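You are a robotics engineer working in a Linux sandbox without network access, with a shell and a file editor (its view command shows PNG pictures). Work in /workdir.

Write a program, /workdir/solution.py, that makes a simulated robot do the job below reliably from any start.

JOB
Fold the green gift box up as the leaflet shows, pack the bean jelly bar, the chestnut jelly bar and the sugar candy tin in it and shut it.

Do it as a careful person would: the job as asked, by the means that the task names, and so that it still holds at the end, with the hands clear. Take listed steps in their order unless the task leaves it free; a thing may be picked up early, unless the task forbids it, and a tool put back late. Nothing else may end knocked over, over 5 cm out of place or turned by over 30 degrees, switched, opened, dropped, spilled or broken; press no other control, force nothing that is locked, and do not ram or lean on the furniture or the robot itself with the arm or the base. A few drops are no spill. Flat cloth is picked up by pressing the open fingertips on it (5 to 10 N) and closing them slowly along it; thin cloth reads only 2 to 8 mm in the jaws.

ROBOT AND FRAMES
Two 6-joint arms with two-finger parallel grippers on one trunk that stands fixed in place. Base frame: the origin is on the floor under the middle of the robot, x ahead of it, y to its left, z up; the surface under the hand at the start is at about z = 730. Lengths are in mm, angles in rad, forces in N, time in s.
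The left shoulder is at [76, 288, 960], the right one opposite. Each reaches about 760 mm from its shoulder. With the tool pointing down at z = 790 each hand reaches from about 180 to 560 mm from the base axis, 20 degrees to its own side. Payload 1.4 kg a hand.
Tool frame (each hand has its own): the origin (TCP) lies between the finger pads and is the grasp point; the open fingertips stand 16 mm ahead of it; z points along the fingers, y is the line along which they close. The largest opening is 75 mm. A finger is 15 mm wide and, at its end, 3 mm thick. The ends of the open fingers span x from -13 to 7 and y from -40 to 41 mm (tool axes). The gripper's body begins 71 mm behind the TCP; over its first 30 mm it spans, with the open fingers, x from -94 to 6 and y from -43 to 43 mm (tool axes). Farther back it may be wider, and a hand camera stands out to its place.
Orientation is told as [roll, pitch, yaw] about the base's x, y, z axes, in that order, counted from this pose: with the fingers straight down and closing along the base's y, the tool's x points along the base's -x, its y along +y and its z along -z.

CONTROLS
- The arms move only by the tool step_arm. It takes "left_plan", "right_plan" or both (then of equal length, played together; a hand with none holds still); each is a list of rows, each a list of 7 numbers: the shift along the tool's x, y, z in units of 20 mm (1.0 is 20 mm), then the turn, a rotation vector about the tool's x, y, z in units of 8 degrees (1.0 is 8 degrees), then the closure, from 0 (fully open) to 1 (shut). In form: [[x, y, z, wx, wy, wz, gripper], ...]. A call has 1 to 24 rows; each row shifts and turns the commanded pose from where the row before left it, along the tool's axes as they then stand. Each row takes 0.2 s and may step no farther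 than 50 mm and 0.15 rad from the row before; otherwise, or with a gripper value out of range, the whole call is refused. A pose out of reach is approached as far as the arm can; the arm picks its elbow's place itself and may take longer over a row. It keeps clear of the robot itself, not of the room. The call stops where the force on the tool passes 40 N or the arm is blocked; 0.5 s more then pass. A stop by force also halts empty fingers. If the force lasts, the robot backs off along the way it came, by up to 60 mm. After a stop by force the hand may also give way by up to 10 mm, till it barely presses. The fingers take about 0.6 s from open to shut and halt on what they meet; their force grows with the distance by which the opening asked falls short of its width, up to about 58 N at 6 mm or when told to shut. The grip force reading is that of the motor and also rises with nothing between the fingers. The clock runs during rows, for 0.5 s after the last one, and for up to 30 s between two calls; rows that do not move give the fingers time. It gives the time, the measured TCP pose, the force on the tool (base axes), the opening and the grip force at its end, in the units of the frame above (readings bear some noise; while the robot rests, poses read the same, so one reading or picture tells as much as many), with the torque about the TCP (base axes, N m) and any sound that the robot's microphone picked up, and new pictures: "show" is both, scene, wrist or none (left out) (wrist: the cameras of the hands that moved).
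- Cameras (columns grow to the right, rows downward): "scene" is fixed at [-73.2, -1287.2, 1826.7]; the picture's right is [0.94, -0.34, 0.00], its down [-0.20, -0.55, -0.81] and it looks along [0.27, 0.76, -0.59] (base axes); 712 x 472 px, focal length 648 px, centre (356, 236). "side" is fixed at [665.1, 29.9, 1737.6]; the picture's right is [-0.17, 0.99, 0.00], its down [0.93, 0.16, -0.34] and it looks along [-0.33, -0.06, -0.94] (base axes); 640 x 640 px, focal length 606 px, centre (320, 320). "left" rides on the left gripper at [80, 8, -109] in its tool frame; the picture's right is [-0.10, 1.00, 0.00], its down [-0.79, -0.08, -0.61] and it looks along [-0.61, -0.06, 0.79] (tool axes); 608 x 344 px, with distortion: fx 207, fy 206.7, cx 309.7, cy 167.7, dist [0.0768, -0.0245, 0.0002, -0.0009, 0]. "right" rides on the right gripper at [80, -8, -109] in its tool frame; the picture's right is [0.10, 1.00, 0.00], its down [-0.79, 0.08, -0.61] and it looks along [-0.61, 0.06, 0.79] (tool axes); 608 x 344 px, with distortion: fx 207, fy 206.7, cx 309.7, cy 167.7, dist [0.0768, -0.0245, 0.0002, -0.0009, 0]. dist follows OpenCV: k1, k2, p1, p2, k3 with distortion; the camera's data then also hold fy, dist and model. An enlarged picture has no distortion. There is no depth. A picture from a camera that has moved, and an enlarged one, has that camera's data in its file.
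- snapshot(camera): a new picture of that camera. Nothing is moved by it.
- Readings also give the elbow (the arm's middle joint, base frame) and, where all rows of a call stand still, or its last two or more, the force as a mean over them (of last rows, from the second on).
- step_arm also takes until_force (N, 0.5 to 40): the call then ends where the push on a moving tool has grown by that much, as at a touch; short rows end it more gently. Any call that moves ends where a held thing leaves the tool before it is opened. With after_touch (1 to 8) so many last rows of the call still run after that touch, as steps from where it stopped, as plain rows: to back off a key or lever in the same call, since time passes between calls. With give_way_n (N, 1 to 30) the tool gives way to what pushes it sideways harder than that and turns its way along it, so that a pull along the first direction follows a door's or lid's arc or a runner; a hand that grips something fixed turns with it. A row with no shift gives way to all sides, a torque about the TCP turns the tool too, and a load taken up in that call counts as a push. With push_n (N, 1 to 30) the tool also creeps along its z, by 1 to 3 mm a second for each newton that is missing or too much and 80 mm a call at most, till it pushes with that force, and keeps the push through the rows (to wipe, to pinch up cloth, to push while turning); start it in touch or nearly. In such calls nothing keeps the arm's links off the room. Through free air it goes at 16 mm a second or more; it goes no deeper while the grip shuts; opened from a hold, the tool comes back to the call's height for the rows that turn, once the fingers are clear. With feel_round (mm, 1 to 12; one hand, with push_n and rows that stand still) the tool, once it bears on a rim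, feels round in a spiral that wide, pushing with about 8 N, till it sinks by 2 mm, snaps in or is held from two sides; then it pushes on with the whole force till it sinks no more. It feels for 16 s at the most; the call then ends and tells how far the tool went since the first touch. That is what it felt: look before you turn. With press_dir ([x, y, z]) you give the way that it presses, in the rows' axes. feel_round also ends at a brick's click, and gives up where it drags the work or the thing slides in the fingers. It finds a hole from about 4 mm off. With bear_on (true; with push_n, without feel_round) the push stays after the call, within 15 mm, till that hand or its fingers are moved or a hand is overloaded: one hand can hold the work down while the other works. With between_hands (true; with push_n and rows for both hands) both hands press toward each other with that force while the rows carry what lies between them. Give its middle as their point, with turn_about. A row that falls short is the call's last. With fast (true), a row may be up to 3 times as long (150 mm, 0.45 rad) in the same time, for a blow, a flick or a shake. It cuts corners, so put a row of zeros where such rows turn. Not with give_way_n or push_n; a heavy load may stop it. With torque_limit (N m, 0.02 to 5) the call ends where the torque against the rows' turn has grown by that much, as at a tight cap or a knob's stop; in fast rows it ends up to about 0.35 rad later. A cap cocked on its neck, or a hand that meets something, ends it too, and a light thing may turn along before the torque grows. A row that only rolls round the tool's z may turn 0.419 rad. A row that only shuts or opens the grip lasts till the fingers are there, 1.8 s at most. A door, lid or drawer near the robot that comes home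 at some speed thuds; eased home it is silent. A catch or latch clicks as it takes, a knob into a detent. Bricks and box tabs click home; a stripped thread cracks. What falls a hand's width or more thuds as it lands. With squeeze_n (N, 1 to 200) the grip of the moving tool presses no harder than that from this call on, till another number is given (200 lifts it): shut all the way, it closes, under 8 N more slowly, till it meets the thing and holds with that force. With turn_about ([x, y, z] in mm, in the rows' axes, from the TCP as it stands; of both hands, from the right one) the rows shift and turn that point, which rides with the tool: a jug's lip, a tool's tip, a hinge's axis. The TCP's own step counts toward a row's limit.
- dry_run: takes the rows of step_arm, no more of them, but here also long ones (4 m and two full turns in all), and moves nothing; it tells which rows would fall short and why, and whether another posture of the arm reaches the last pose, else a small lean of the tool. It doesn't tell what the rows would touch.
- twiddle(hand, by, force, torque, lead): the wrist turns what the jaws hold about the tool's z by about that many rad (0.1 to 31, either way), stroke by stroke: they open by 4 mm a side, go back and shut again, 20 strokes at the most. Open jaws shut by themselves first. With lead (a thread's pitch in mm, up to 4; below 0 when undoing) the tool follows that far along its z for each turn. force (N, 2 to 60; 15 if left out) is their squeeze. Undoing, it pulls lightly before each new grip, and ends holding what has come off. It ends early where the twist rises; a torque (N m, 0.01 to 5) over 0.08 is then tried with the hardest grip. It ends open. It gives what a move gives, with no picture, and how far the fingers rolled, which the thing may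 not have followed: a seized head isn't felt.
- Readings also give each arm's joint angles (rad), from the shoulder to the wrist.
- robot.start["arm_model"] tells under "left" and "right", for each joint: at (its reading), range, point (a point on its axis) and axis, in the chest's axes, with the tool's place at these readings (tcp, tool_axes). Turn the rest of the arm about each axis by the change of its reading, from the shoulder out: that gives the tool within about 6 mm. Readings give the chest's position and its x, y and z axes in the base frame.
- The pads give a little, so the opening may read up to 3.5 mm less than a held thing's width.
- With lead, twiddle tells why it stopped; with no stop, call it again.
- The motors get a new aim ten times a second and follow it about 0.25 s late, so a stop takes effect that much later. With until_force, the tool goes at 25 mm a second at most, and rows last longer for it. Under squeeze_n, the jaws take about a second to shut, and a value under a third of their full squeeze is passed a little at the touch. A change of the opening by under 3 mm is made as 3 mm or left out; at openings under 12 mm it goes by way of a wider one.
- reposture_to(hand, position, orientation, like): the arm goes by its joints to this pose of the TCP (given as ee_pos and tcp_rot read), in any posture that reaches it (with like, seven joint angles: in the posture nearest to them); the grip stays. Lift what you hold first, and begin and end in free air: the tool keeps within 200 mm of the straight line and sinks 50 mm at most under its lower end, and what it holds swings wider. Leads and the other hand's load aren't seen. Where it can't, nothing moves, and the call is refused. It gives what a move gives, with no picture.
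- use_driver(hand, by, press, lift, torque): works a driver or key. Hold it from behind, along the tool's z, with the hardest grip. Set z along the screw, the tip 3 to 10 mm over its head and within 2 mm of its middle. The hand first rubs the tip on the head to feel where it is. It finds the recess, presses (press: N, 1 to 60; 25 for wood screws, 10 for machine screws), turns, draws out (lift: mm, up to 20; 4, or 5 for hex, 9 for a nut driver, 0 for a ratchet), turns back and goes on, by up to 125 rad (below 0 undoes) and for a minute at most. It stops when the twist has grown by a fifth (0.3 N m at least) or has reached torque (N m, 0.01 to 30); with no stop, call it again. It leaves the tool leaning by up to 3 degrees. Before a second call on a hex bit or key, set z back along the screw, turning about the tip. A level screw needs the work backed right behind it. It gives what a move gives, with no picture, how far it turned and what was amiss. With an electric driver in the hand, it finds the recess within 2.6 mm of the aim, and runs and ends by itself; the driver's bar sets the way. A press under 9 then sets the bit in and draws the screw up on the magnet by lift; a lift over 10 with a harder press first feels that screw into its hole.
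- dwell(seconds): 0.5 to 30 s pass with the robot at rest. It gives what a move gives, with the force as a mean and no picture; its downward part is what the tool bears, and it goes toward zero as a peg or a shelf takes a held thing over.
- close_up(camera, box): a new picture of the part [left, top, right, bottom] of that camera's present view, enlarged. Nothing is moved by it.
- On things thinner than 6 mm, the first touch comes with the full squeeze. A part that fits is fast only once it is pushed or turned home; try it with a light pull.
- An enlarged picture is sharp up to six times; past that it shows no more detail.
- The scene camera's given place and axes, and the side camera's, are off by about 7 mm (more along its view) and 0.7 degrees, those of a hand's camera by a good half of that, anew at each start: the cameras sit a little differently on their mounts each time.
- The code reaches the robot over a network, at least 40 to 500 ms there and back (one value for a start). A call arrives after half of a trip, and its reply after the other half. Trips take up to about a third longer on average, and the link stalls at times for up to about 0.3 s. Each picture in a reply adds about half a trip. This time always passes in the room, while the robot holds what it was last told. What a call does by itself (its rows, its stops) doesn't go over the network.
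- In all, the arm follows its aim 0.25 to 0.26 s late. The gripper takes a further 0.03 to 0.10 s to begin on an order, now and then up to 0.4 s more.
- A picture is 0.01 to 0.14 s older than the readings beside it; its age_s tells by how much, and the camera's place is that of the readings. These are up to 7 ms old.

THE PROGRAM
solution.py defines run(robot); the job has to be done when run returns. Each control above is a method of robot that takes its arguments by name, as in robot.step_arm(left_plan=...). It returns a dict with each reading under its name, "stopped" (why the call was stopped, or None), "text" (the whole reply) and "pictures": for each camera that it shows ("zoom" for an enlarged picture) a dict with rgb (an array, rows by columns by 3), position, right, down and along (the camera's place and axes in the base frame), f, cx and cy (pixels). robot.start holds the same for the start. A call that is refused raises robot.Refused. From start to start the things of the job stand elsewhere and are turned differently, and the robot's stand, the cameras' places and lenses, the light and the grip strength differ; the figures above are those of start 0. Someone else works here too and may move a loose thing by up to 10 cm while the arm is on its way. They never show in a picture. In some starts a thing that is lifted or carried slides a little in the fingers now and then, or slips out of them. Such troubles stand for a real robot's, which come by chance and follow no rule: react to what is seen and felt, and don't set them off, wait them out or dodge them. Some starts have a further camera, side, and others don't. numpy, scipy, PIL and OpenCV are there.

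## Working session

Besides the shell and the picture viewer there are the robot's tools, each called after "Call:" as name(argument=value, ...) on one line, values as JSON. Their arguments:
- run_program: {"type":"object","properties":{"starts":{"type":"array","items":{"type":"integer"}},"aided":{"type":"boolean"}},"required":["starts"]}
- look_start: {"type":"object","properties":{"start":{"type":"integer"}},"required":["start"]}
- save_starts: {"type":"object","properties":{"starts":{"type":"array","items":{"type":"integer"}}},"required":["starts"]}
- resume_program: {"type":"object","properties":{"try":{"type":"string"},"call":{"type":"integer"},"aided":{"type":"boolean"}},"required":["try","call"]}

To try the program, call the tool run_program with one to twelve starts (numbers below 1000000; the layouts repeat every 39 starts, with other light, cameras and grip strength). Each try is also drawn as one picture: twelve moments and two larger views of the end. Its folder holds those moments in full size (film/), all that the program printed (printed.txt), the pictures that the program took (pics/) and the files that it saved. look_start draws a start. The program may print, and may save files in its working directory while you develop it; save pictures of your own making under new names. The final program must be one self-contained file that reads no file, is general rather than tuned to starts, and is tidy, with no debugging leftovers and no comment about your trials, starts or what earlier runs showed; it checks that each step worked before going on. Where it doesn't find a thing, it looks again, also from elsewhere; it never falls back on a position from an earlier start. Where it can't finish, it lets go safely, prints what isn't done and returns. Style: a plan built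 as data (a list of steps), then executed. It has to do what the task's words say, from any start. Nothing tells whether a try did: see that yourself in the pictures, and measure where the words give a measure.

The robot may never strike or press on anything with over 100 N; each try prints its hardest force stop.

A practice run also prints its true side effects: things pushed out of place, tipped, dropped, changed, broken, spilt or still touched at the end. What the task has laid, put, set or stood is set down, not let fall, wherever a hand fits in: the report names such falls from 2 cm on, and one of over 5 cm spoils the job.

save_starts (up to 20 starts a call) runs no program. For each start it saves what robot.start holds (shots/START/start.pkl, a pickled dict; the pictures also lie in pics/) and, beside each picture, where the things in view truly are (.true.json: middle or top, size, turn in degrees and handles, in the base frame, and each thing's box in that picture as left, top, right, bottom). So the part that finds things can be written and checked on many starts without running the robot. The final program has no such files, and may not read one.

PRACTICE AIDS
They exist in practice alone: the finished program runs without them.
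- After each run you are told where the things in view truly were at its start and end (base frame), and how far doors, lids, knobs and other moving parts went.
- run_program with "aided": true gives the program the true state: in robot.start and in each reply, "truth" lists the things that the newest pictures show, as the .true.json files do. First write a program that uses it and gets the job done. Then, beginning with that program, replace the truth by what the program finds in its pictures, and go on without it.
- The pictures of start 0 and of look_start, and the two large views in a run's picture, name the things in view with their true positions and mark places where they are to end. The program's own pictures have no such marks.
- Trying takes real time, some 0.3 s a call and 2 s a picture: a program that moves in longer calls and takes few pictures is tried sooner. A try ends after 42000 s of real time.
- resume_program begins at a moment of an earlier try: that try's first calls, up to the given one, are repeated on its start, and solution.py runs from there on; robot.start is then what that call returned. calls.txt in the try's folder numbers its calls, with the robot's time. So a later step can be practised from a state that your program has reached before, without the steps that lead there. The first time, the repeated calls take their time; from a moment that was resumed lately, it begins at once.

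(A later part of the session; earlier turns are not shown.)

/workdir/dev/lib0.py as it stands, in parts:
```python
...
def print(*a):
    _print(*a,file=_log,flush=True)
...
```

Call:
run_program(starts=[17,12,3], aided=true)

```text
start 17: the program crashed; ended at 42 s after 47 calls; force stops 0; side effects: none; picture: runs/016_start17/film.png
truly, at the start (base frame, mm): green gift box middle [393.0, 41.0, 731.0], turned -78.0 degrees; bean jelly bar middle [400.0, 340.0, 739.0], turned -83.0 degrees; green gift box inside top [394.0, 41.0, 733.0], turned -78.0 degrees; chestnut jelly bar middle [511.0, 240.0, 739.0], turned -125.0 degrees; sugar candy tin middle [324.0, -154.0, 739.0], turned -108.0 degrees; green gift box inner wall middle [268.0, 15.0, 731.0], turned to -0.0 degrees (shut 90.0, open 0.0); green gift box wall top middle [291.0, 20.0, 731.0], turned to -0.0 degrees (shut 90.0, open 0.0); green gift box front wall middle [315.0, 25.0, 731.0], turned to -0.0 degrees (shut 90.0, open 0.0); green gift box right front ear middle [333.0, -75.0, 731.0], turned to -0.0 degrees (shut 90.0, open 0.0); green gift box left side middle [372.0, 141.0, 731.0], turned to 0.0 degrees (shut 90.0, open 0.0); green gift box left back ear middle [450.0, 157.0, 731.0], turned to 0.0 degrees (shut 90.0, open 0.0); green gift box left front ear middle [293.0, 124.0, 731.0], turned to -0.0 degrees (shut 90.0, open 0.0); green gift box right side middle [413.0, -59.0, 731.0], turned to 0.0 degrees (shut 90.0, open 0.0); green gift box left lid wing middle [528.0, 162.0, 731.0], turned to 0.0 degrees (shut 90.0, open 0.0); green gift box back wall middle [471.0, 57.0, 731.0], turned to -0.0 degrees (shut 90.0, open 0.0); green gift box right back ear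 middle [491.0, -43.0, 731.0], turned to 0.0 degrees (shut 90.0, open 0.0)
truly, at the end (base frame, mm): green gift box middle [393.0, 41.0, 731.0], turned -78.0 degrees; bean jelly bar middle [400.0, 340.0, 739.0], turned -83.0 degrees; green gift box inside top [394.0, 41.0, 733.0], turned -78.0 degrees; chestnut jelly bar middle [511.0, 240.0, 739.0], turned -125.0 degrees; sugar candy tin middle [324.0, -154.0, 739.0], turned -108.0 degrees; green gift box back wall middle [471.0, 57.0, 731.0], turned to -0.0 degrees (shut 90.0, open 0.0); green gift box front wall middle [315.0, 25.0, 731.0], turned to -0.0 degrees (shut 90.0, open 0.0); green gift box left side middle [372.0, 141.0, 731.0], turned to 0.0 degrees (shut 90.0, open 0.0); green gift box right side middle [413.0, -59.0, 731.0], turned to 0.0 degrees (shut 90.0, open 0.0); green gift box left back ear middle [450.0, 157.0, 731.0], turned to 0.0 degrees (shut 90.0, open 0.0); green gift box wall top middle [291.0, 20.0, 731.0], turned to -0.0 degrees (shut 90.0, open 0.0); green gift box right back ear middle [491.0, -43.0, 731.0], turned to 0.0 degrees (shut 90.0, open 0.0); green gift box left front ear middle [293.0, 124.0, 731.0], turned to -0.0 degrees (shut 90.0, open 0.0); green gift box lid middle [544.0, 72.0, 731.0], turned to -0.0 degrees (shut 90.0, open 0.0); green gift box inner wall middle [268.0, 15.0, 731.0], turned to -0.0 degrees (shut 90.0, open 0.0); green gift box right front ear middle [333.0, -75.0, 731.0], turned to -0.0 degrees (shut 90.0, open 0.0)
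truly, parts that move: green gift box inner wall turns from 90 (shut) to 0 (open) degrees: -0 at the start, -0 to -0 on the way, -0 at the end; green gift box wall top turns from 90 (shut) to 0 (open) degrees: -0 at the start, -0 to -0 on the way, -0 at the end; green gift box front wall turns from 90 (shut) to 0 (open) degrees: -0 at the start, -0 to -0 on the way, -0 at the end; green gift box right front ear turns from 90 (shut) to 0 (open) degrees: -0 at the start, -0 to -0 on the way, -0 at the end; green gift box left side turns from 90 (shut) to 0 (open) degrees: 0 at the start, 0 to 0 on the way, 0 at the end; green gift box left back ear turns from 90 (shut) to 0 (open) degrees: 0 at the start, 0 to 0 on the way, 0 at the end; green gift box left front ear turns from 90 (shut) to 0 (open) degrees: -0 at the start, -0 to -0 on the way, -0 at the end; green gift box right side turns from 90 (shut) to 0 (open) degrees: 0 at the start, 0 to 0 on the way, 0 at the end
Traceback (most recent call last):
  File "solution.py", line 118, in run
    jump(b,h,(p+A(0,0,100),DOWN));jump(b,h,park[h])
    ~~~~^^^^^^^^^^^^^^^^^^^^^^^^^
  File "solution.py", line 100, in jump
    b.last=b.r.reposture_to(hand=h,position=[float(x) for x in wp[0]],orientation=[float(x) for x in R2rpy(wp[1])]);b.cmd[h]=wp[:2];odd(b.last)
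           ~~~~~~~~~~~~~~~~^^^^^^^^^^^^^^^^^^^^^^^^^^^^^^^^^^^^^^^^^^^^^^^^^^^^^^^^^^^^^^^^^^^^^^^^^^^^^^^^^^^^^^^^
Refused: it found no way there; nothing moved

start 12: the program crashed; ended at 32 s after 48 calls; force stops 0; side effects: none; picture: runs/016_start12/film.png
truly, at the start (base frame, mm): green gift box middle [455.0, 22.0, 731.0], turned -119.0 degrees; bean jelly bar middle [492.0, 307.0, 739.0], turned 133.0 degrees; green gift box inside top [457.0, 21.0, 733.0], turned -119.0 degrees; chestnut jelly bar middle [542.0, 197.0, 739.0], turned 104.0 degrees; sugar candy tin middle [517.0, -219.0, 739.0], turned 48.0 degrees; green gift box right front ear middle [334.0, -27.0, 731.0], turned to -0.0 degrees (shut 90.0, open 0.0); green gift box right side middle [405.0, -67.0, 731.0], turned to 0.0 degrees (shut 90.0, open 0.0); green gift box inner wall middle [344.0, 85.0, 731.0], turned to 0.0 degrees (shut 90.0, open 0.0); green gift box wall top middle [365.0, 73.0, 731.0], turned to -0.0 degrees (shut 90.0, open 0.0); green gift box front wall middle [386.0, 61.0, 731.0], turned to -0.0 degrees (shut 90.0, open 0.0); green gift box left front ear middle [434.0, 151.0, 731.0], turned to -0.0 degrees (shut 90.0, open 0.0); green gift box right back ear middle [474.0, -105.0, 731.0], turned to 0.0 degrees (shut 90.0, open 0.0); green gift box back wall middle [525.0, -17.0, 731.0], turned to -0.0 degrees (shut 90.0, open 0.0); green gift box left side middle [505.0, 111.0, 731.0], turned to 0.0 degrees (shut 90.0, open 0.0); green gift box right lid wing middle [547.0, -135.0, 731.0], turned to 0.0 degrees (shut 90.0, open 0.0); green gift box lid middle [590.0, -53.0, 731.0], turned to -0.0 degrees (shut 90.0, open 0.0)
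truly, at the end (base frame, mm): green gift box middle [455.0, 22.0, 731.0], turned -119.0 degrees; bean jelly bar middle [492.0, 307.0, 739.0], turned 133.0 degrees; green gift box inside top [457.0, 21.0, 733.0], turned -119.0 degrees; chestnut jelly bar middle [542.0, 197.0, 739.0], turned 104.0 degrees; sugar candy tin middle [517.0, -219.0, 739.0], turned 48.0 degrees; green gift box back wall middle [525.0, -17.0, 731.0], turned to -0.0 degrees (shut 90.0, open 0.0); green gift box left back ear middle [574.0, 72.0, 731.0], turned to 0.0 degrees (shut 90.0, open 0.0); green gift box lid middle [590.0, -53.0, 731.0], turned to -0.0 degrees (shut 90.0, open 0.0); green gift box left side middle [505.0, 111.0, 731.0], turned to 0.0 degrees (shut 90.0, open 0.0); green gift box right back ear middle [474.0, -105.0, 731.0], turned to 0.0 degrees (shut 90.0, open 0.0); green gift box left lid wing middle [637.0, 26.0, 731.0], turned to 0.0 degrees (shut 90.0, open 0.0); green gift box right side middle [405.0, -67.0, 731.0], turned to 0.0 degrees (shut 90.0, open 0.0); green gift box front wall middle [386.0, 61.0, 731.0], turned to -0.0 degrees (shut 90.0, open 0.0); green gift box right lid wing middle [547.0, -135.0, 731.0], turned to 0.0 degrees (shut 90.0, open 0.0); green gift box wall top middle [365.0, 73.0, 731.0], turned to -0.0 degrees (shut 90.0, open 0.0); green gift box left front ear middle [434.0, 151.0, 731.0], turned to -0.0 degrees (shut 90.0, open 0.0)
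truly, parts that move: green gift box right front ear turns from 90 (shut) to 0 (open) degrees: -0 at the start, -0 to -0 on the way, -0 at the end; green gift box right side turns from 90 (shut) to 0 (open) degrees: 0 at the start, 0 to 0 on the way, 0 at the end; green gift box inner wall turns from 90 (shut) to 0 (open) degrees: 0 at the start, 0 to 0 on the way, 0 at the end; green gift box wall top turns from 90 (shut) to 0 (open) degrees: -0 at the start, -0 to -0 on the way, -0 at the end; green gift box front wall turns from 90 (shut) to 0 (open) degrees: -0 at the start, -0 to -0 on the way, -0 at the end; green gift box left front ear turns from 90 (shut) to 0 (open) degrees: -0 at the start, -0 to -0 on the way, -0 at the end; green gift box right back ear turns from 90 (shut) to 0 (open) degrees: 0 at the start, 0 to 0 on the way, 0 at the end; green gift box back wall turns from 90 (shut) to 0 (open) degrees: -0 at the start, -0 to -0 on the way, -0 at the end
Traceback (most recent call last):
  File "solution.py", line 118, in run
    jump(b,h,(p+A(0,0,100),DOWN));jump(b,h,park[h])
    ~~~~^^^^^^^^^^^^^^^^^^^^^^^^^
  File "solution.py", line 100, in jump
    b.last=b.r.reposture_to(hand=h,position=[float(x) for x in wp[0]],orientation=[float(x) for x in R2rpy(wp[1])]);b.cmd[h]=wp[:2];odd(b.last)
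           ~~~~~~~~~~~~~~~~^^^^^^^^^^^^^^^^^^^^^^^^^^^^^^^^^^^^^^^^^^^^^^^^^^^^^^^^^^^^^^^^^^^^^^^^^^^^^^^^^^^^^^^^
Refused: it found no way there; nothing moved

start 3: the program crashed; ended at 33 s after 47 calls; force stops 0; side effects: none; picture: runs/016_start3/film.png
truly, at the start (base frame, mm): green gift box middle [473.0, 74.0, 731.0], turned -113.0 degrees; bean jelly bar middle [447.0, 256.0, 739.0], turned -31.0 degrees; green gift box inside top [474.0, 73.0, 733.0], turned -113.0 degrees; chestnut jelly bar middle [573.0, 283.0, 739.0], turned 90.0 degrees; sugar candy tin middle [448.0, -105.0, 739.0], turned 163.0 degrees; green gift box right front ear middle [358.0, 12.0, 731.0], turned to -0.0 degrees (shut 90.0, open 0.0); green gift box right side middle [433.0, -20.0, 731.0], turned to 0.0 degrees (shut 90.0, open 0.0); green gift box inner wall middle [356.0, 124.0, 731.0], turned to 0.0 degrees (shut 90.0, open 0.0); green gift box wall top middle [377.0, 115.0, 731.0], turned to -0.0 degrees (shut 90.0, open 0.0); green gift box front wall middle [399.0, 105.0, 731.0], turned to -0.0 degrees (shut 90.0, open 0.0); green gift box left front ear middle [438.0, 200.0, 731.0], turned to -0.0 degrees (shut 90.0, open 0.0); green gift box left side middle [513.0, 168.0, 731.0], turned to 0.0 degrees (shut 90.0, open 0.0); green gift box right back ear middle [505.0, -51.0, 731.0], turned to 0.0 degrees (shut 90.0, open 0.0); green gift box back wall middle [546.0, 42.0, 731.0], turned to -0.0 degrees (shut 90.0, open 0.0); green gift box left back ear middle [585.0, 136.0, 731.0], turned to 0.0 degrees (shut 90.0, open 0.0); green gift box right lid wing middle [581.0, -72.0, 731.0], turned to 0.0 degrees (shut 90.0, open 0.0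)
truly, at the end (base frame, mm): green gift box middle [473.0, 74.0, 731.0], turned -113.0 degrees; bean jelly bar middle [447.0, 256.0, 739.0], turned -31.0 degrees; green gift box inside top [474.0, 73.0, 733.0], turned -113.0 degrees; chestnut jelly bar middle [573.0, 283.0, 739.0], turned 90.0 degrees; sugar candy tin middle [448.0, -105.0, 739.0], turned 163.0 degrees; green gift box back wall middle [546.0, 42.0, 731.0], turned to -0.0 degrees (shut 90.0, open 0.0); green gift box left side middle [513.0, 168.0, 731.0], turned to 0.0 degrees (shut 90.0, open 0.0); green gift box front wall middle [399.0, 105.0, 731.0], turned to -0.0 degrees (shut 90.0, open 0.0); green gift box left back ear middle [585.0, 136.0, 731.0], turned to 0.0 degrees (shut 90.0, open 0.0); green gift box wall top middle [377.0, 115.0, 731.0], turned to -0.0 degrees (shut 90.0, open 0.0); green gift box left front ear middle [438.0, 200.0, 731.0], turned to -0.0 degrees (shut 90.0, open 0.0); green gift box right side middle [433.0, -20.0, 731.0], turned to 0.0 degrees (shut 90.0, open 0.0); green gift box inner wall middle [356.0, 124.0, 731.0], turned to 0.0 degrees (shut 90.0, open 0.0); green gift box lid middle [615.0, 13.0, 731.0], turned to -0.0 degrees (shut 90.0, open 0.0); green gift box right back ear middle [505.0, -51.0, 731.0], turned to 0.0 degrees (shut 90.0, open 0.0); green gift box left lid wing middle [653.0, 97.0, 731.0], turned to 0.0 degrees (shut 90.0, open 0.0)
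truly, parts that move: green gift box right front ear turns from 90 (shut) to 0 (open) degrees: -0 at the start, -0 to -0 on the way, -0 at the end; green gift box right side turns from 90 (shut) to 0 (open) degrees: 0 at the start, 0 to 0 on the way, 0 at the end; green gift box inner wall turns from 90 (shut) to 0 (open) degrees: 0 at the start, 0 to 0 on the way, 0 at the end; green gift box wall top turns from 90 (shut) to 0 (open) degrees: -0 at the start, -0 to -0 on the way, -0 at the end; green gift box front wall turns from 90 (shut) to 0 (open) degrees: -0 at the start, -0 to -0 on the way, -0 at the end; green gift box left front ear turns from 90 (shut) to 0 (open) degrees: -0 at the start, -0 to -0 on the way, -0 at the end; green gift box left side turns from 90 (shut) to 0 (open) degrees: 0 at the start, 0 to 0 on the way, 0 at the end; green gift box right back ear turns from 90 (shut) to 0 (open) degrees: 0 at the start, 0 to 0 on the way, 0 at the end
Traceback (most recent call last):
  File "solution.py", line 118, in run
    jump(b,h,(p+A(0,0,100),DOWN));jump(b,h,park[h])
    ~~~~^^^^^^^^^^^^^^^^^^^^^^^^^
  File "solution.py", line 100, in jump
    b.last=b.r.reposture_to(hand=h,position=[float(x) for x in wp[0]],orientation=[float(x) for x in R2rpy(wp[1])]);b.cmd[h]=wp[:2];odd(b.last)
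           ~~~~~~~~~~~~~~~~^^^^^^^^^^^^^^^^^^^^^^^^^^^^^^^^^^^^^^^^^^^^^^^^^^^^^^^^^^^^^^^^^^^^^^^^^^^^^^^^^^^^^^^^
Refused: it found no way there; nothing moved
```

```bash
cd /workdir; ls; cat dev/lib0.py; ls dev runs
```

```text
dev
l.sh
mont.py
pics
runs
shots
solution.py
start0
tmp
topview.py
v.sh
import numpy as np, cv2, json, pickle, time
from scipy.spatial.transform import Rotation as Rot, Slerp
np.set_printoptions(precision=1,suppress=True,linewidth=170)
DOWN=np.diag([-1.,1.,-1.])
def rx(a): return Rot.from_euler('x',a,degrees=True).as_matrix()
def ry(a): return Rot.from_euler('y',a,degrees=True).as_matrix()
def rz(a): return Rot.from_euler('z',a,degrees=True).as_matrix()
def rpy2R(r): return Rot.from_euler('xyz',r).as_matrix()@DOWN
def R2rpy(R): return Rot.from_matrix(R@DOWN).as_euler('xyz')
def rv(R): return Rot.from_matrix(R).as_rotvec()
def Rv(v): return Rot.from_rotvec(v).as_matrix()
A=lambda *a: np.array(a,float)
_log=open('log.txt','w') if __name__!='__main__' else None
_print=print
def print(*a):
    _print(*a,file=_log,flush=True)
STD=('t:','left_','right_','left joints','right joints','chest')
def odd(r):
    for l in r['text'].split('\n'):
        if not l.startswith(STD): print('   !!',l[:330])
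class Bot:
    def __init__(s,robot):
        s.r=robot; s.last=robot.start
        s.cmd={h:s.meas(h) for h in('left','right')}
        s.grip={h:1-s.last[h+'_grip_width']/75 for h in('left','right')}
        s.grip={h:min(1,max(0,g)) for h,g in s.grip.items()}
    def meas(s,h): return np.array(s.last[h+'_ee_pos']),rpy2R(s.last[h+'_tcp_rot'])
    def rows(s,h,wps,ns):
        p,R=s.cmd[h];g=s.grip[h];out=[]
        for (p1,R1,g1),n in zip(wps,ns):
            w=rv(R.T@R1)/n; d=(np.array(p1)-p)/n
            for i in range(n):
                out.append([*(R.T@d/20),*(np.degrees(w)/8),g1]); R=R@Rv(w); p=p+d
            g=g1
        s.cmd[h]=(p,R);s.grip[h]=g
        return [[float(x) for x in r] for r in out]
    def go(s,left=None,right=None,v=40,w=7,hold=0,tag='',**kw):
        plans={h:(x if isinstance(x,list) else [x]) for h,x in(('left',left),('right',right)) if x is not None}
        ns=None
        for h,wps in plans.items():
            p,R=s.cmd[h];n=[]
            for p1,R1,g1 in wps:
                n.append(int(max(1,np.ceil(np.linalg.norm(p1-p)/v),np.ceil(np.degrees(np.linalg.norm(rv(R.T@R1)))/w))));p,R=np.array(p1),R1
            ns=n if ns is None else list(np.maximum(ns,n))
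        rows={h:s.rows(h,wps,ns) for h,wps in plans.items()}
        for h in rows: rows[h]+=[[0]*6+[s.grip[h]]]*hold
        N=len(next(iter(rows.values())))
        for i in range(0,N,24):
            s.last=s.r.step_arm(**{h+'_plan':r[i:i+24] for h,r in rows.items()},**kw)
            odd(s.last)
            if s.last['stopped']: print('STOP',s.last['stopped']);break
        for h in plans: s.rep(h,tag)
        return s.last
    def rep(s,h,tag=''):
        p,R=s.meas(h)
        print(tag,f"t={s.last['t']:.1f}",h,'at',p,'err',p-s.cmd[h][0],'rot',np.degrees(rv(R@s.cmd[h][1].T)),'F',s.last[h+'_contact_force'])
    def zoom(s,cam,P,half):
        p=s.r.start['pictures'][cam] if cam in s.r.start.get('pictures',{}) else s.cams[cam]
        uv=proj(p,np.array(P));d=(np.array(P)-p['position'])@np.array(p['along']);k=half*p['f']/d
        H,W=p['rgb'].shape[:2]
        return s.r.close_up(camera=cam,box=[int(max(0,uv[0]-k)),int(max(0,uv[1]-k)),int(min(W,uv[0]+k)),int(min(H,uv[1]+k))])
def proj(p,P):
    d=P-np.array(p['position'])
    x=d@np.array(p['right']);y=d@np.array(p['down']);z=d@np.array(p['along'])
    x=x/z;y=y/z
    if p.get('dist') is not None:
        k1,k2,p1,p2,k3=p['dist'];r2=x*x+y*y;f=1+k1*r2+k2*r2*r2
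        x,y=x*f+2*p1*x*y+p2*(r2+2*x*x),y*f+p1*(r2+2*y*y)+2*p2*x*y
    return np.stack([p['cx']+p['f']*x,p['cy']+p.get('fy',p['f'])*y],-1)
SHORT={'left side':'LS','right side':'RS','left front ear':'LFE','right front ear':'RFE','left back ear':'LBE','right back ear':'RBE','front wall':'FW','wall top':'WT','inner wall':'IW','back wall':'BW','lid':'LID','lid flap':'FLAP','left lid wing':'LW','right lid wing':'RW'}
def truth(rep,pr=True):
    T={t['name']:t for t in rep.get('truth') or []}
    b=T.get('green gift box')
    if pr: print('   TRUE',b and (b['centre'],b['yaw'],b['tilt']),{SHORT[n[15:]]:t['now'] for n,t in T.items() if 'now' in t and abs(t['now'])>0.5})
    return T
def tip(P,R,g=1,off=(1,0,16)): return (np.array(P,float)-R@np.array(off,float),R,g)
SIDE={'left':1,'right':-1}
TOOL=A(44,0,166.3);L1,L2,L3,BEND=264.,252.24,74.,np.radians(13.76)
KP=A(80,80,80,10,10,10)*1000
def fk(h,a,full=False):
    Z=rz(np.degrees(a[0]));ph=a[1]+a[2]+a[3];e=lambda t:Z@A(np.sin(t),0,np.cos(t))
    p0=A(60,300*SIDE[h],960);p1=p0+Z[:,0]*20;p2=p1+L1*e(a[1]);p3=p2+L2*e(a[1]+a[2]-BEND);w=p3+L3*e(ph)
    R4=Z@ry(np.degrees(ph)-180);R5=R4@rx(np.degrees(a[4]));R=R5@rz(np.degrees(a[5]))@DOWN
    if full: return w+R@TOOL,R,np.array([p0,p1,p2,p3,w,w]),np.array([Z[:,2],Z[:,1],Z[:,1],Z[:,1],R4[:,0],R5[:,2]])
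    return w+R@TOOL,R
def ik(h,p,R):
    w=p-R@TOOL-A(60,300*SIDE[h],960);yaw=np.arctan2(w[1],w[0])
    pit,b,c=Rot.from_matrix(rz(-np.degrees(yaw))@R@DOWN).as_euler('YXZ');ph=pit+np.pi
    r=np.hypot(w[0],w[1])-20-L3*np.sin(ph);z=w[2]-L3*np.cos(ph)
    el=np.arccos(np.clip((r*r+z*z-L1*L1-L2*L2)/(2*L1*L2),-1,1))
    sh=np.arctan2(r,z)-np.arctan2(L2*np.sin(el),L1+L2*np.cos(el))
    return A(yaw,sh,el+BEND,ph-sh-el-BEND,b,c)
def joints(rep,h):
    q=rep[h+'_joint angles'];s=SIDE[h];return A(-s*q[0],q[1],q[3],q[4],s*(q[5]-np.pi/2),s*q[6])
def push(h,wp,F,M=(0,0,0),off=(1,0,16)):
    p,R,g=wp;a=ik(h,p,R);_,_,P,X=fk(h,a,True)
    tau=np.cross(X,p+R@np.array(off,float)-P)@np.array(F,float)+X@np.array(M,float)
    return (*fk(h,a+tau/KP),g)
def jump(b,h,wp):
    b.last=b.r.reposture_to(hand=h,position=[float(x) for x in wp[0]],orientation=[float(x) for x in R2rpy(wp[1])]);b.cmd[h]=wp[:2];odd(b.last)
dev:
e1.py
e2.py
e3.py
e4.py
lib0.py

runs:
002_start0
003_start16
004_start16
005_start16
006_start17
007_start17
008_start17
009_start17
010_start17
011_start17
012_start17
013_start17
014_start17
015_start17
016_start12
016_start17
016_start3
```

```bash
cd /workdir; cat dev/e4.py; cat v.sh l.sh mont.py topview.py; ls runs/016_start17 runs/016_start17/pics | head -80; cat runs/016_start17/pics/$(ls runs/016_start17/pics | grep json | sed -n 6p)
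```

```text
def run(robot):
    b=Bot(robot);b.rep=lambda *a:0
    T=truth(robot.start);bx=T['green gift box'];o=A(*bx['centre'][:2],730)
    park={h:(A(280,430*SIDE[h],1000),DOWN,0) for h in SIDE}
    b.go(left=park['left'],right=park['right'])
    rng=np.random.default_rng(1);data=[]
    for h in SIDE:
        n=0
        while n<22:
            R=rx(rng.uniform(-35,35))@ry(rng.uniform(-25,25))@rz(rng.uniform(-100,40)*SIDE[h])@DOWN
            p=o+A(rng.uniform(-80,80),rng.uniform(-110,110),rng.uniform(70,150))
            a=np.degrees(ik(h,p,R))
            if abs(a[3])>85 or abs(a[5])>112 or (p+R@A(80,0,-109))[0]<215: continue
            try: jump(b,h,(p,R))
            except robot.Refused as e: print(e);continue
            r=robot.snapshot(camera=h);n+=1
            data.append(dict(h=h,cmd=(p,R),rep={k:v for k,v in b.last.items() if k!='pictures'},pic=r['pictures'][h],truth=r.get('truth')))
        jump(b,h,(p+A(0,0,100),DOWN));jump(b,h,park[h])
    print(r.keys())
    pickle.dump(data,open('cal.pkl','wb'))
#!/bin/bash
# v.sh cols scale [run]  -> montage of the program's pictures of the latest run
d=${3:-$(ls -d runs/* | tail -1)}
python3 mont.py tmp/a.png $1 $2 $(ls $d/pics/*.png | grep -v /000_)
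#!/bin/bash
cat $(ls -d runs/* | tail -1)/log.txt
import sys
from PIL import Image
def mont(files,out,cols=2,scale=1.0):
    ims=[Image.open(f).convert('RGB') for f in files]
    ims=[i.resize((int(i.width*scale),int(i.height*scale)),Image.LANCZOS) for i in ims]
    w=max(i.width for i in ims);h=max(i.height for i in ims)
    rows=(len(ims)+cols-1)//cols
    M=Image.new('RGB',(w*cols,h*rows))
    for k,i in enumerate(ims): M.paste(i,((k%cols)*w,(k//cols)*h))
    M.save(out)
if __name__=='__main__':
    mont(sys.argv[4:],sys.argv[1],int(sys.argv[2]),float(sys.argv[3]))
import numpy as np, cv2, pickle
def proj(p,P):
    d=P-np.array(p['position'])
    x=d@np.array(p['right']);y=d@np.array(p['down']);z=d@np.array(p['along'])
    x=x/z;y=y/z
    if 'dist' in p and p['dist'] is not None:
        k1,k2,p1,p2,k3=p['dist'];r2=x*x+y*y;f=1+k1*r2+k2*r2*r2
        x,y=x*f+2*p1*x*y+p2*(r2+2*x*x),y*f+p1*(r2+2*y*y)+2*p2*x*y
    return np.stack([p['cx']+p['f']*x,p['cy']+p.get('fy',p['f'])*y],-1)
def top(p,z=731,x0=0,x1=900,y0=-500,y1=600,res=2.5):
    X,Y=np.meshgrid(np.arange(x1,x0,-res),np.arange(y1,y0,-res),indexing='ij')
    uv=proj(p,np.stack([X,Y,np.full_like(X,z)],-1)).astype(np.float32)
    return cv2.remap(p['rgb'],uv[...,0],uv[...,1],cv2.INTER_LINEAR)
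if __name__=='__main__':
    ims=[]
    for s in range(20):
        st=pickle.load(open(f'shots/{s}/start.pkl','rb'))
        im=top(st['pictures']['side']).copy()
        cv2.putText(im,str(s),(5,25),0,0.9,(255,255,0),2)
        for x in range(0,900,100): cv2.line(im,(235,int((900-x)/2.5)),(245,int((900-x)/2.5)),(255,0,0),1)
        ims.append(im)
    M=np.vstack([np.hstack(ims[i:i+4]) for i in range(0,20,4)])
    cv2.imwrite('tmp/a.png',M[...,::-1])
runs/016_start17:
calls.txt
film
film.png
log.txt
pics
printed.txt
solution.py

runs/016_start17/pics:
000_left.json
000_left.png
000_right.json
000_right.png
000_scene.json
000_scene.png
000_side.json
000_side.png
003_left.json
003_left.png
006_left.json
006_left.png
008_left.json
008_left.png
010_left.json
010_left.png
013_left.json
013_left.png
015_left.json
015_left.png
017_left.json
017_left.png
021_left.json
021_left.png
023_left.json
023_left.png
025_left.json
025_left.png
027_left.json
027_left.png
030_left.json
030_left.png
032_left.json
032_left.png
034_left.json
034_left.png
037_left.json
037_left.png
039_left.json
039_left.png
041_left.json
041_left.png
044_left.json
044_left.png
046_left.json
046_left.png
048_left.json
048_left.png
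051_left.json
051_left.png
053_left.json
053_left.png
{"position": [257.7, 71.4, 962.4], "right": [0.0109, 0.9358, -0.3525], "down": [0.6502, 0.2613, 0.7135], "along": [0.7597, -0.2371, -0.6055], "f": 207.0, "cx": 309.7, "cy": 167.7, "fy": 206.7, "dist": [0.0768, -0.0245, 0.0002, -0.0009, 0], "model": "radial", "age_s": 0.077}
```

View /workdir/start0/pics/000_side.png

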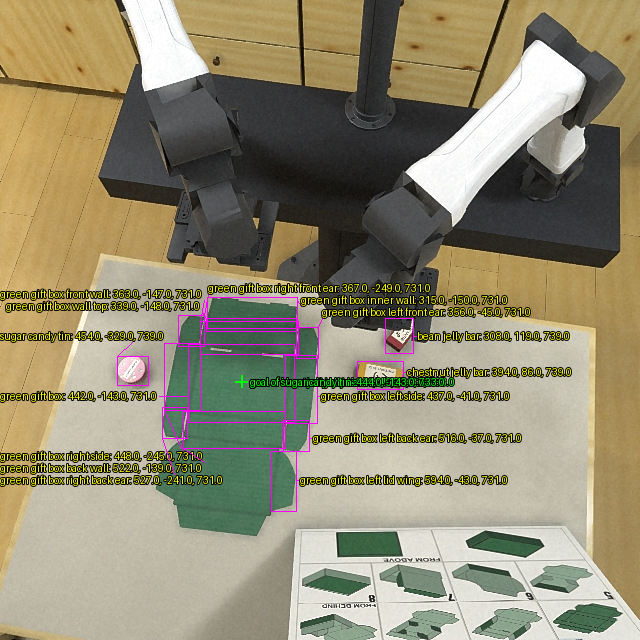

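```bash
cd /workdir; ./v.sh 4 0.6 runs/016_start17; cat runs/016_start17/printed.txt | head -40; cat shots/17/pics/*side.true.json 2>/dev/null | head -c 3000; ls shots/17 pics | head -30
```

```text
Traceback (most recent call last):
  File "solution.py", line 118, in run
    jump(b,h,(p+A(0,0,100),DOWN));jump(b,h,park[h])
    ~~~~^^^^^^^^^^^^^^^^^^^^^^^^^
  File "solution.py", line 100, in jump
    b.last=b.r.reposture_to(hand=h,position=[float(x) for x in wp[0]],orientation=[float(x) for x in R2rpy(wp[1])]);b.cmd[h]=wp[:2];odd(b.last)
           ~~~~~~~~~~~~~~~~^^^^^^^^^^^^^^^^^^^^^^^^^^^^^^^^^^^^^^^^^^^^^^^^^^^^^^^^^^^^^^^^^^^^^^^^^^^^^^^^^^^^^^^^
Refused: it found no way there; nothing moved
{"time_s": 0.0, "things": [{"name": "green gift box", "centre": [393.0, 41.0, 731.0], "size": [163.0, 118.0, 3.0], "yaw": -78.0, "tilt": 0, "foot_top_z": [730.0, 733.0], "box": [177, 316, 290, 408]}, {"name": "bean jelly bar", "centre": [400.0, 340.0, 739.0], "size": [74.0, 30.0, 18.0], "yaw": -83.0, "tilt": 0, "foot_top_z": [730.0, 748.0], "box": [393, 344, 438, 370]}, {"name": "green gift box inside", "top": [394.0, 41.0, 733.0], "size": [136.0, 81.0], "yaw": -78.0}, {"name": "chestnut jelly bar", "centre": [511.0, 240.0, 739.0], "size": [74.0, 30.0, 18.0], "yaw": -125.0, "tilt": 0, "foot_top_z": [730.0, 748.0], "box": [333, 407, 381, 448]}, {"name": "sugar candy tin", "centre": [324.0, -154.0, 739.0], "size": [47.0, 47.0, 18.0], "yaw": -108.0, "tilt": 0, "foot_top_z": [730.0, 748.0], "box": [100, 311, 130, 341]}, {"name": "green gift box inner wall", "centre": [268.0, 15.0, 731.0], "handles": [[256.0, 13.0, 731.0]], "moves": "turns", "axis": [-0.2, 0.98, 0.0], "pivot": [288.0, 19.0, 731.0], "now": -0.0, "shut_open": [90.0, 0.0], "box": [173, 269, 264, 312]}, {"name": "green gift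 box wall top", "centre": [291.0, 20.0, 731.0], "moves": "turns", "axis": [-0.2, 0.98, 0.0], "pivot": [295.0, 21.0, 731.0], "now": -0.0, "shut_open": [90.0, 0.0], "box": [173, 290, 265, 316]}, {"name": "green gift box front wall", "centre": [315.0, 25.0, 731.0], "moves": "turns", "axis": [-0.2, 0.98, 0.0], "pivot": [335.0, 29.0, 731.0], "now": -0.0, "shut_open": [90.0, 0.0], "box": [172, 293, 273, 340]}, {"name": "green gift box right front ear", "centre": [333.0, -75.0, 731.0], "handles": [[313.0, -75.0, 731.0]], "moves": "turns", "axis": [-0.2, 0.98, 0.0], "pivot": [359.0, -71.0, 731.0], "now": -0.0, "shut_open": [90.0, 0.0], "box": [151, 312, 176, 347]}, {"name": "green gift box left side", "centre": [372.0, 141.0, 731.0], "moves": "turns", "axis": [0.98, 0.2, 0.0], "pivot": [376.0, 121.0, 731.0], "now": 0.0, "shut_open": [90.0, 0.0], "box": [273, 312, 313, 383]}, {"name": "green gift box left back ear", "centre": [450.0, 157.0, 731.0], "handles": [[468.0, 152.0, 731.0]], "moves": "turns", "axis": [0.2, -0.98, 0.0], "pivot": [427.0, 153.0, 731.0], "now": 0.0, "shut_open": [90.0, 0.0], "box": [291, 376, 316, 410]}, {"name": "green gift box left front ear", "centre": [293.0, 124.0, 731.0], "handles": [[275.0, 112.0, 731.0]], "moves": "turns", "axis": [-0.2, 0.98, 0.0], "pivot": [317.0, 130.0, 731.0], "now": -0.0, "shut_open": [90.0, 0.0], "box": [268, 285, 295, 318]}, {"name": "green gift box right side", "centre": [413.0, -59.0, 731.0], "moves": "turns", "axis": [-0.98, -0.2, 0.0], "pivot": [409.0, -39.0, 731.0], "now": 0.0, "shut_open": [90.0, 0.0], "box": [154, 341, 192, 413]}, {"name": "green gift box left lid wing", "centre": [528.0, 162.0, 731.0], "handles": [[535.0, 174.0, 731.0]], "moves": "turns", "axis": [0.98, 0.2, 0.0], "pivot": [528.0, 147.0, 731.0], "now":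 0.0, "shut_open": [90.0, 0.0], "box": [294, 412, 325, 469]}, {"name": "green gift box back wall", "cpics:

shots/17:
pics
start.pkl
```

View /workdir/tmp/a.png

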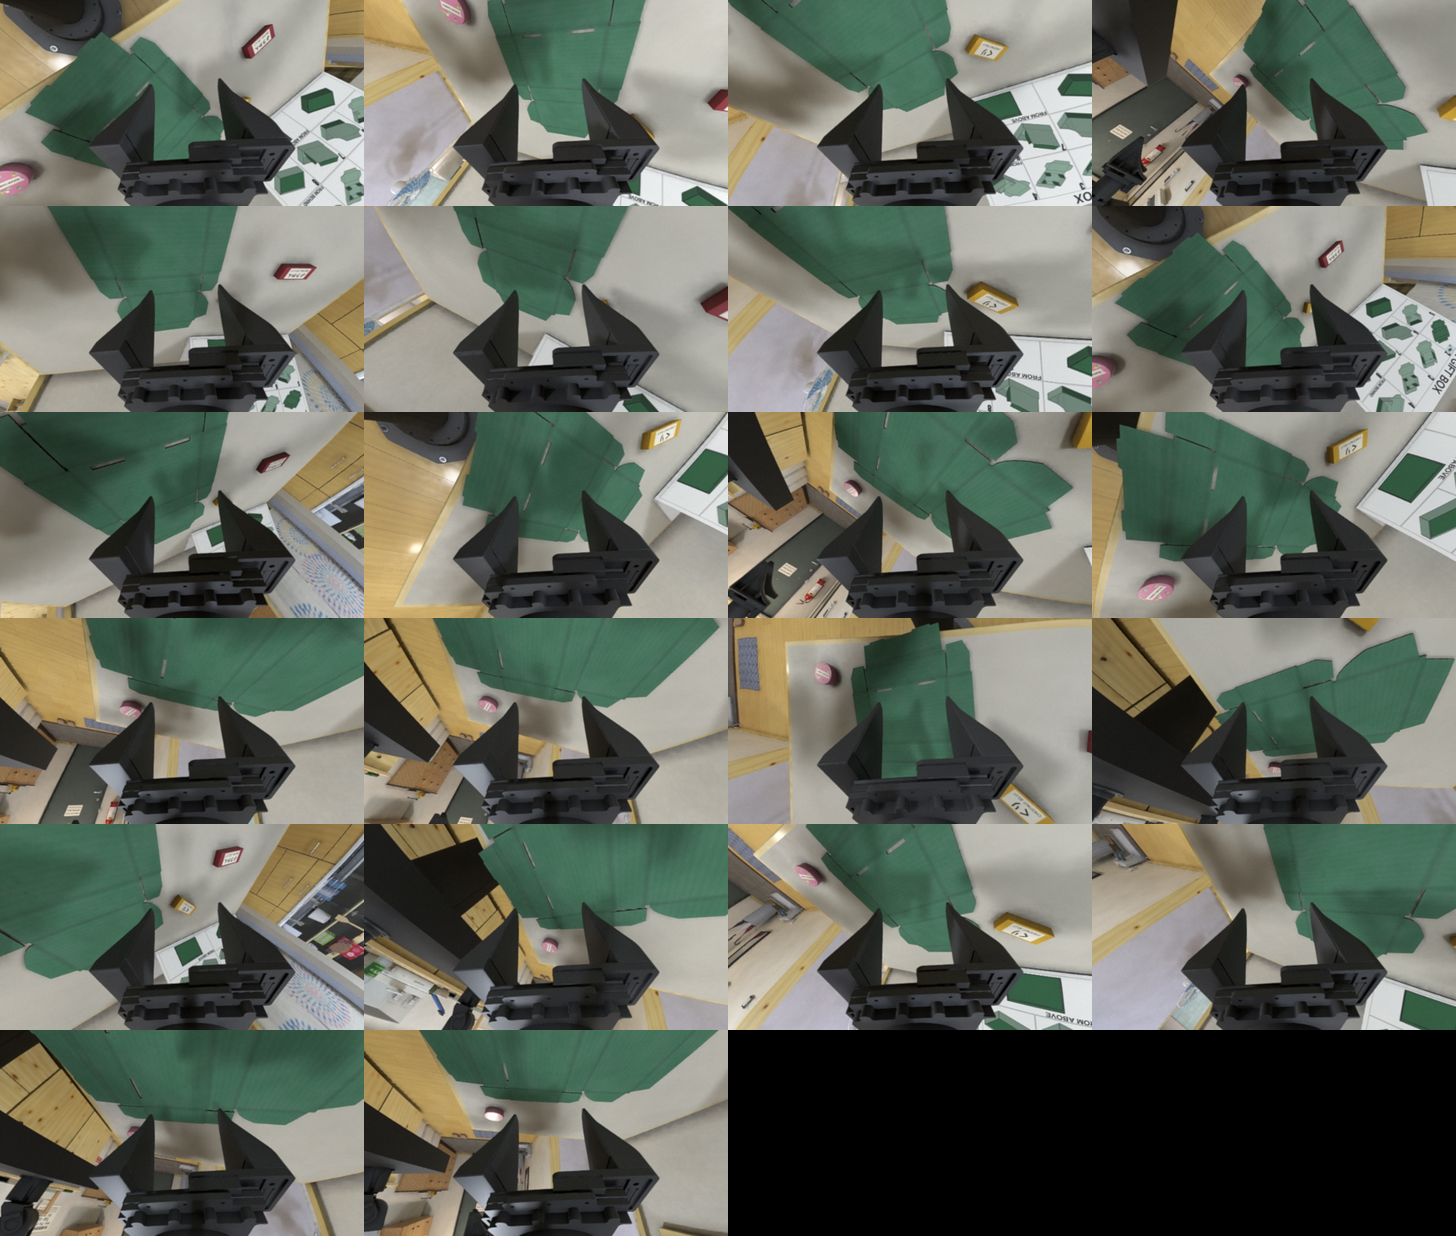

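```bash
cd /workdir; python3 topview.py; python3 -c "
from PIL import Image
i=Image.open('tmp/a.png');print(i.size);i.resize((1320,1350)).save('tmp/a.png')"; cat runs/016_start17/calls.txt | tail -5
```

```text
(1760, 1800)
41 37.8 s snapshot
42 39.3 s reposture_to
43 39.6 s snapshot
44 41.0 s reposture_to
45 41.3 s snapshot
```

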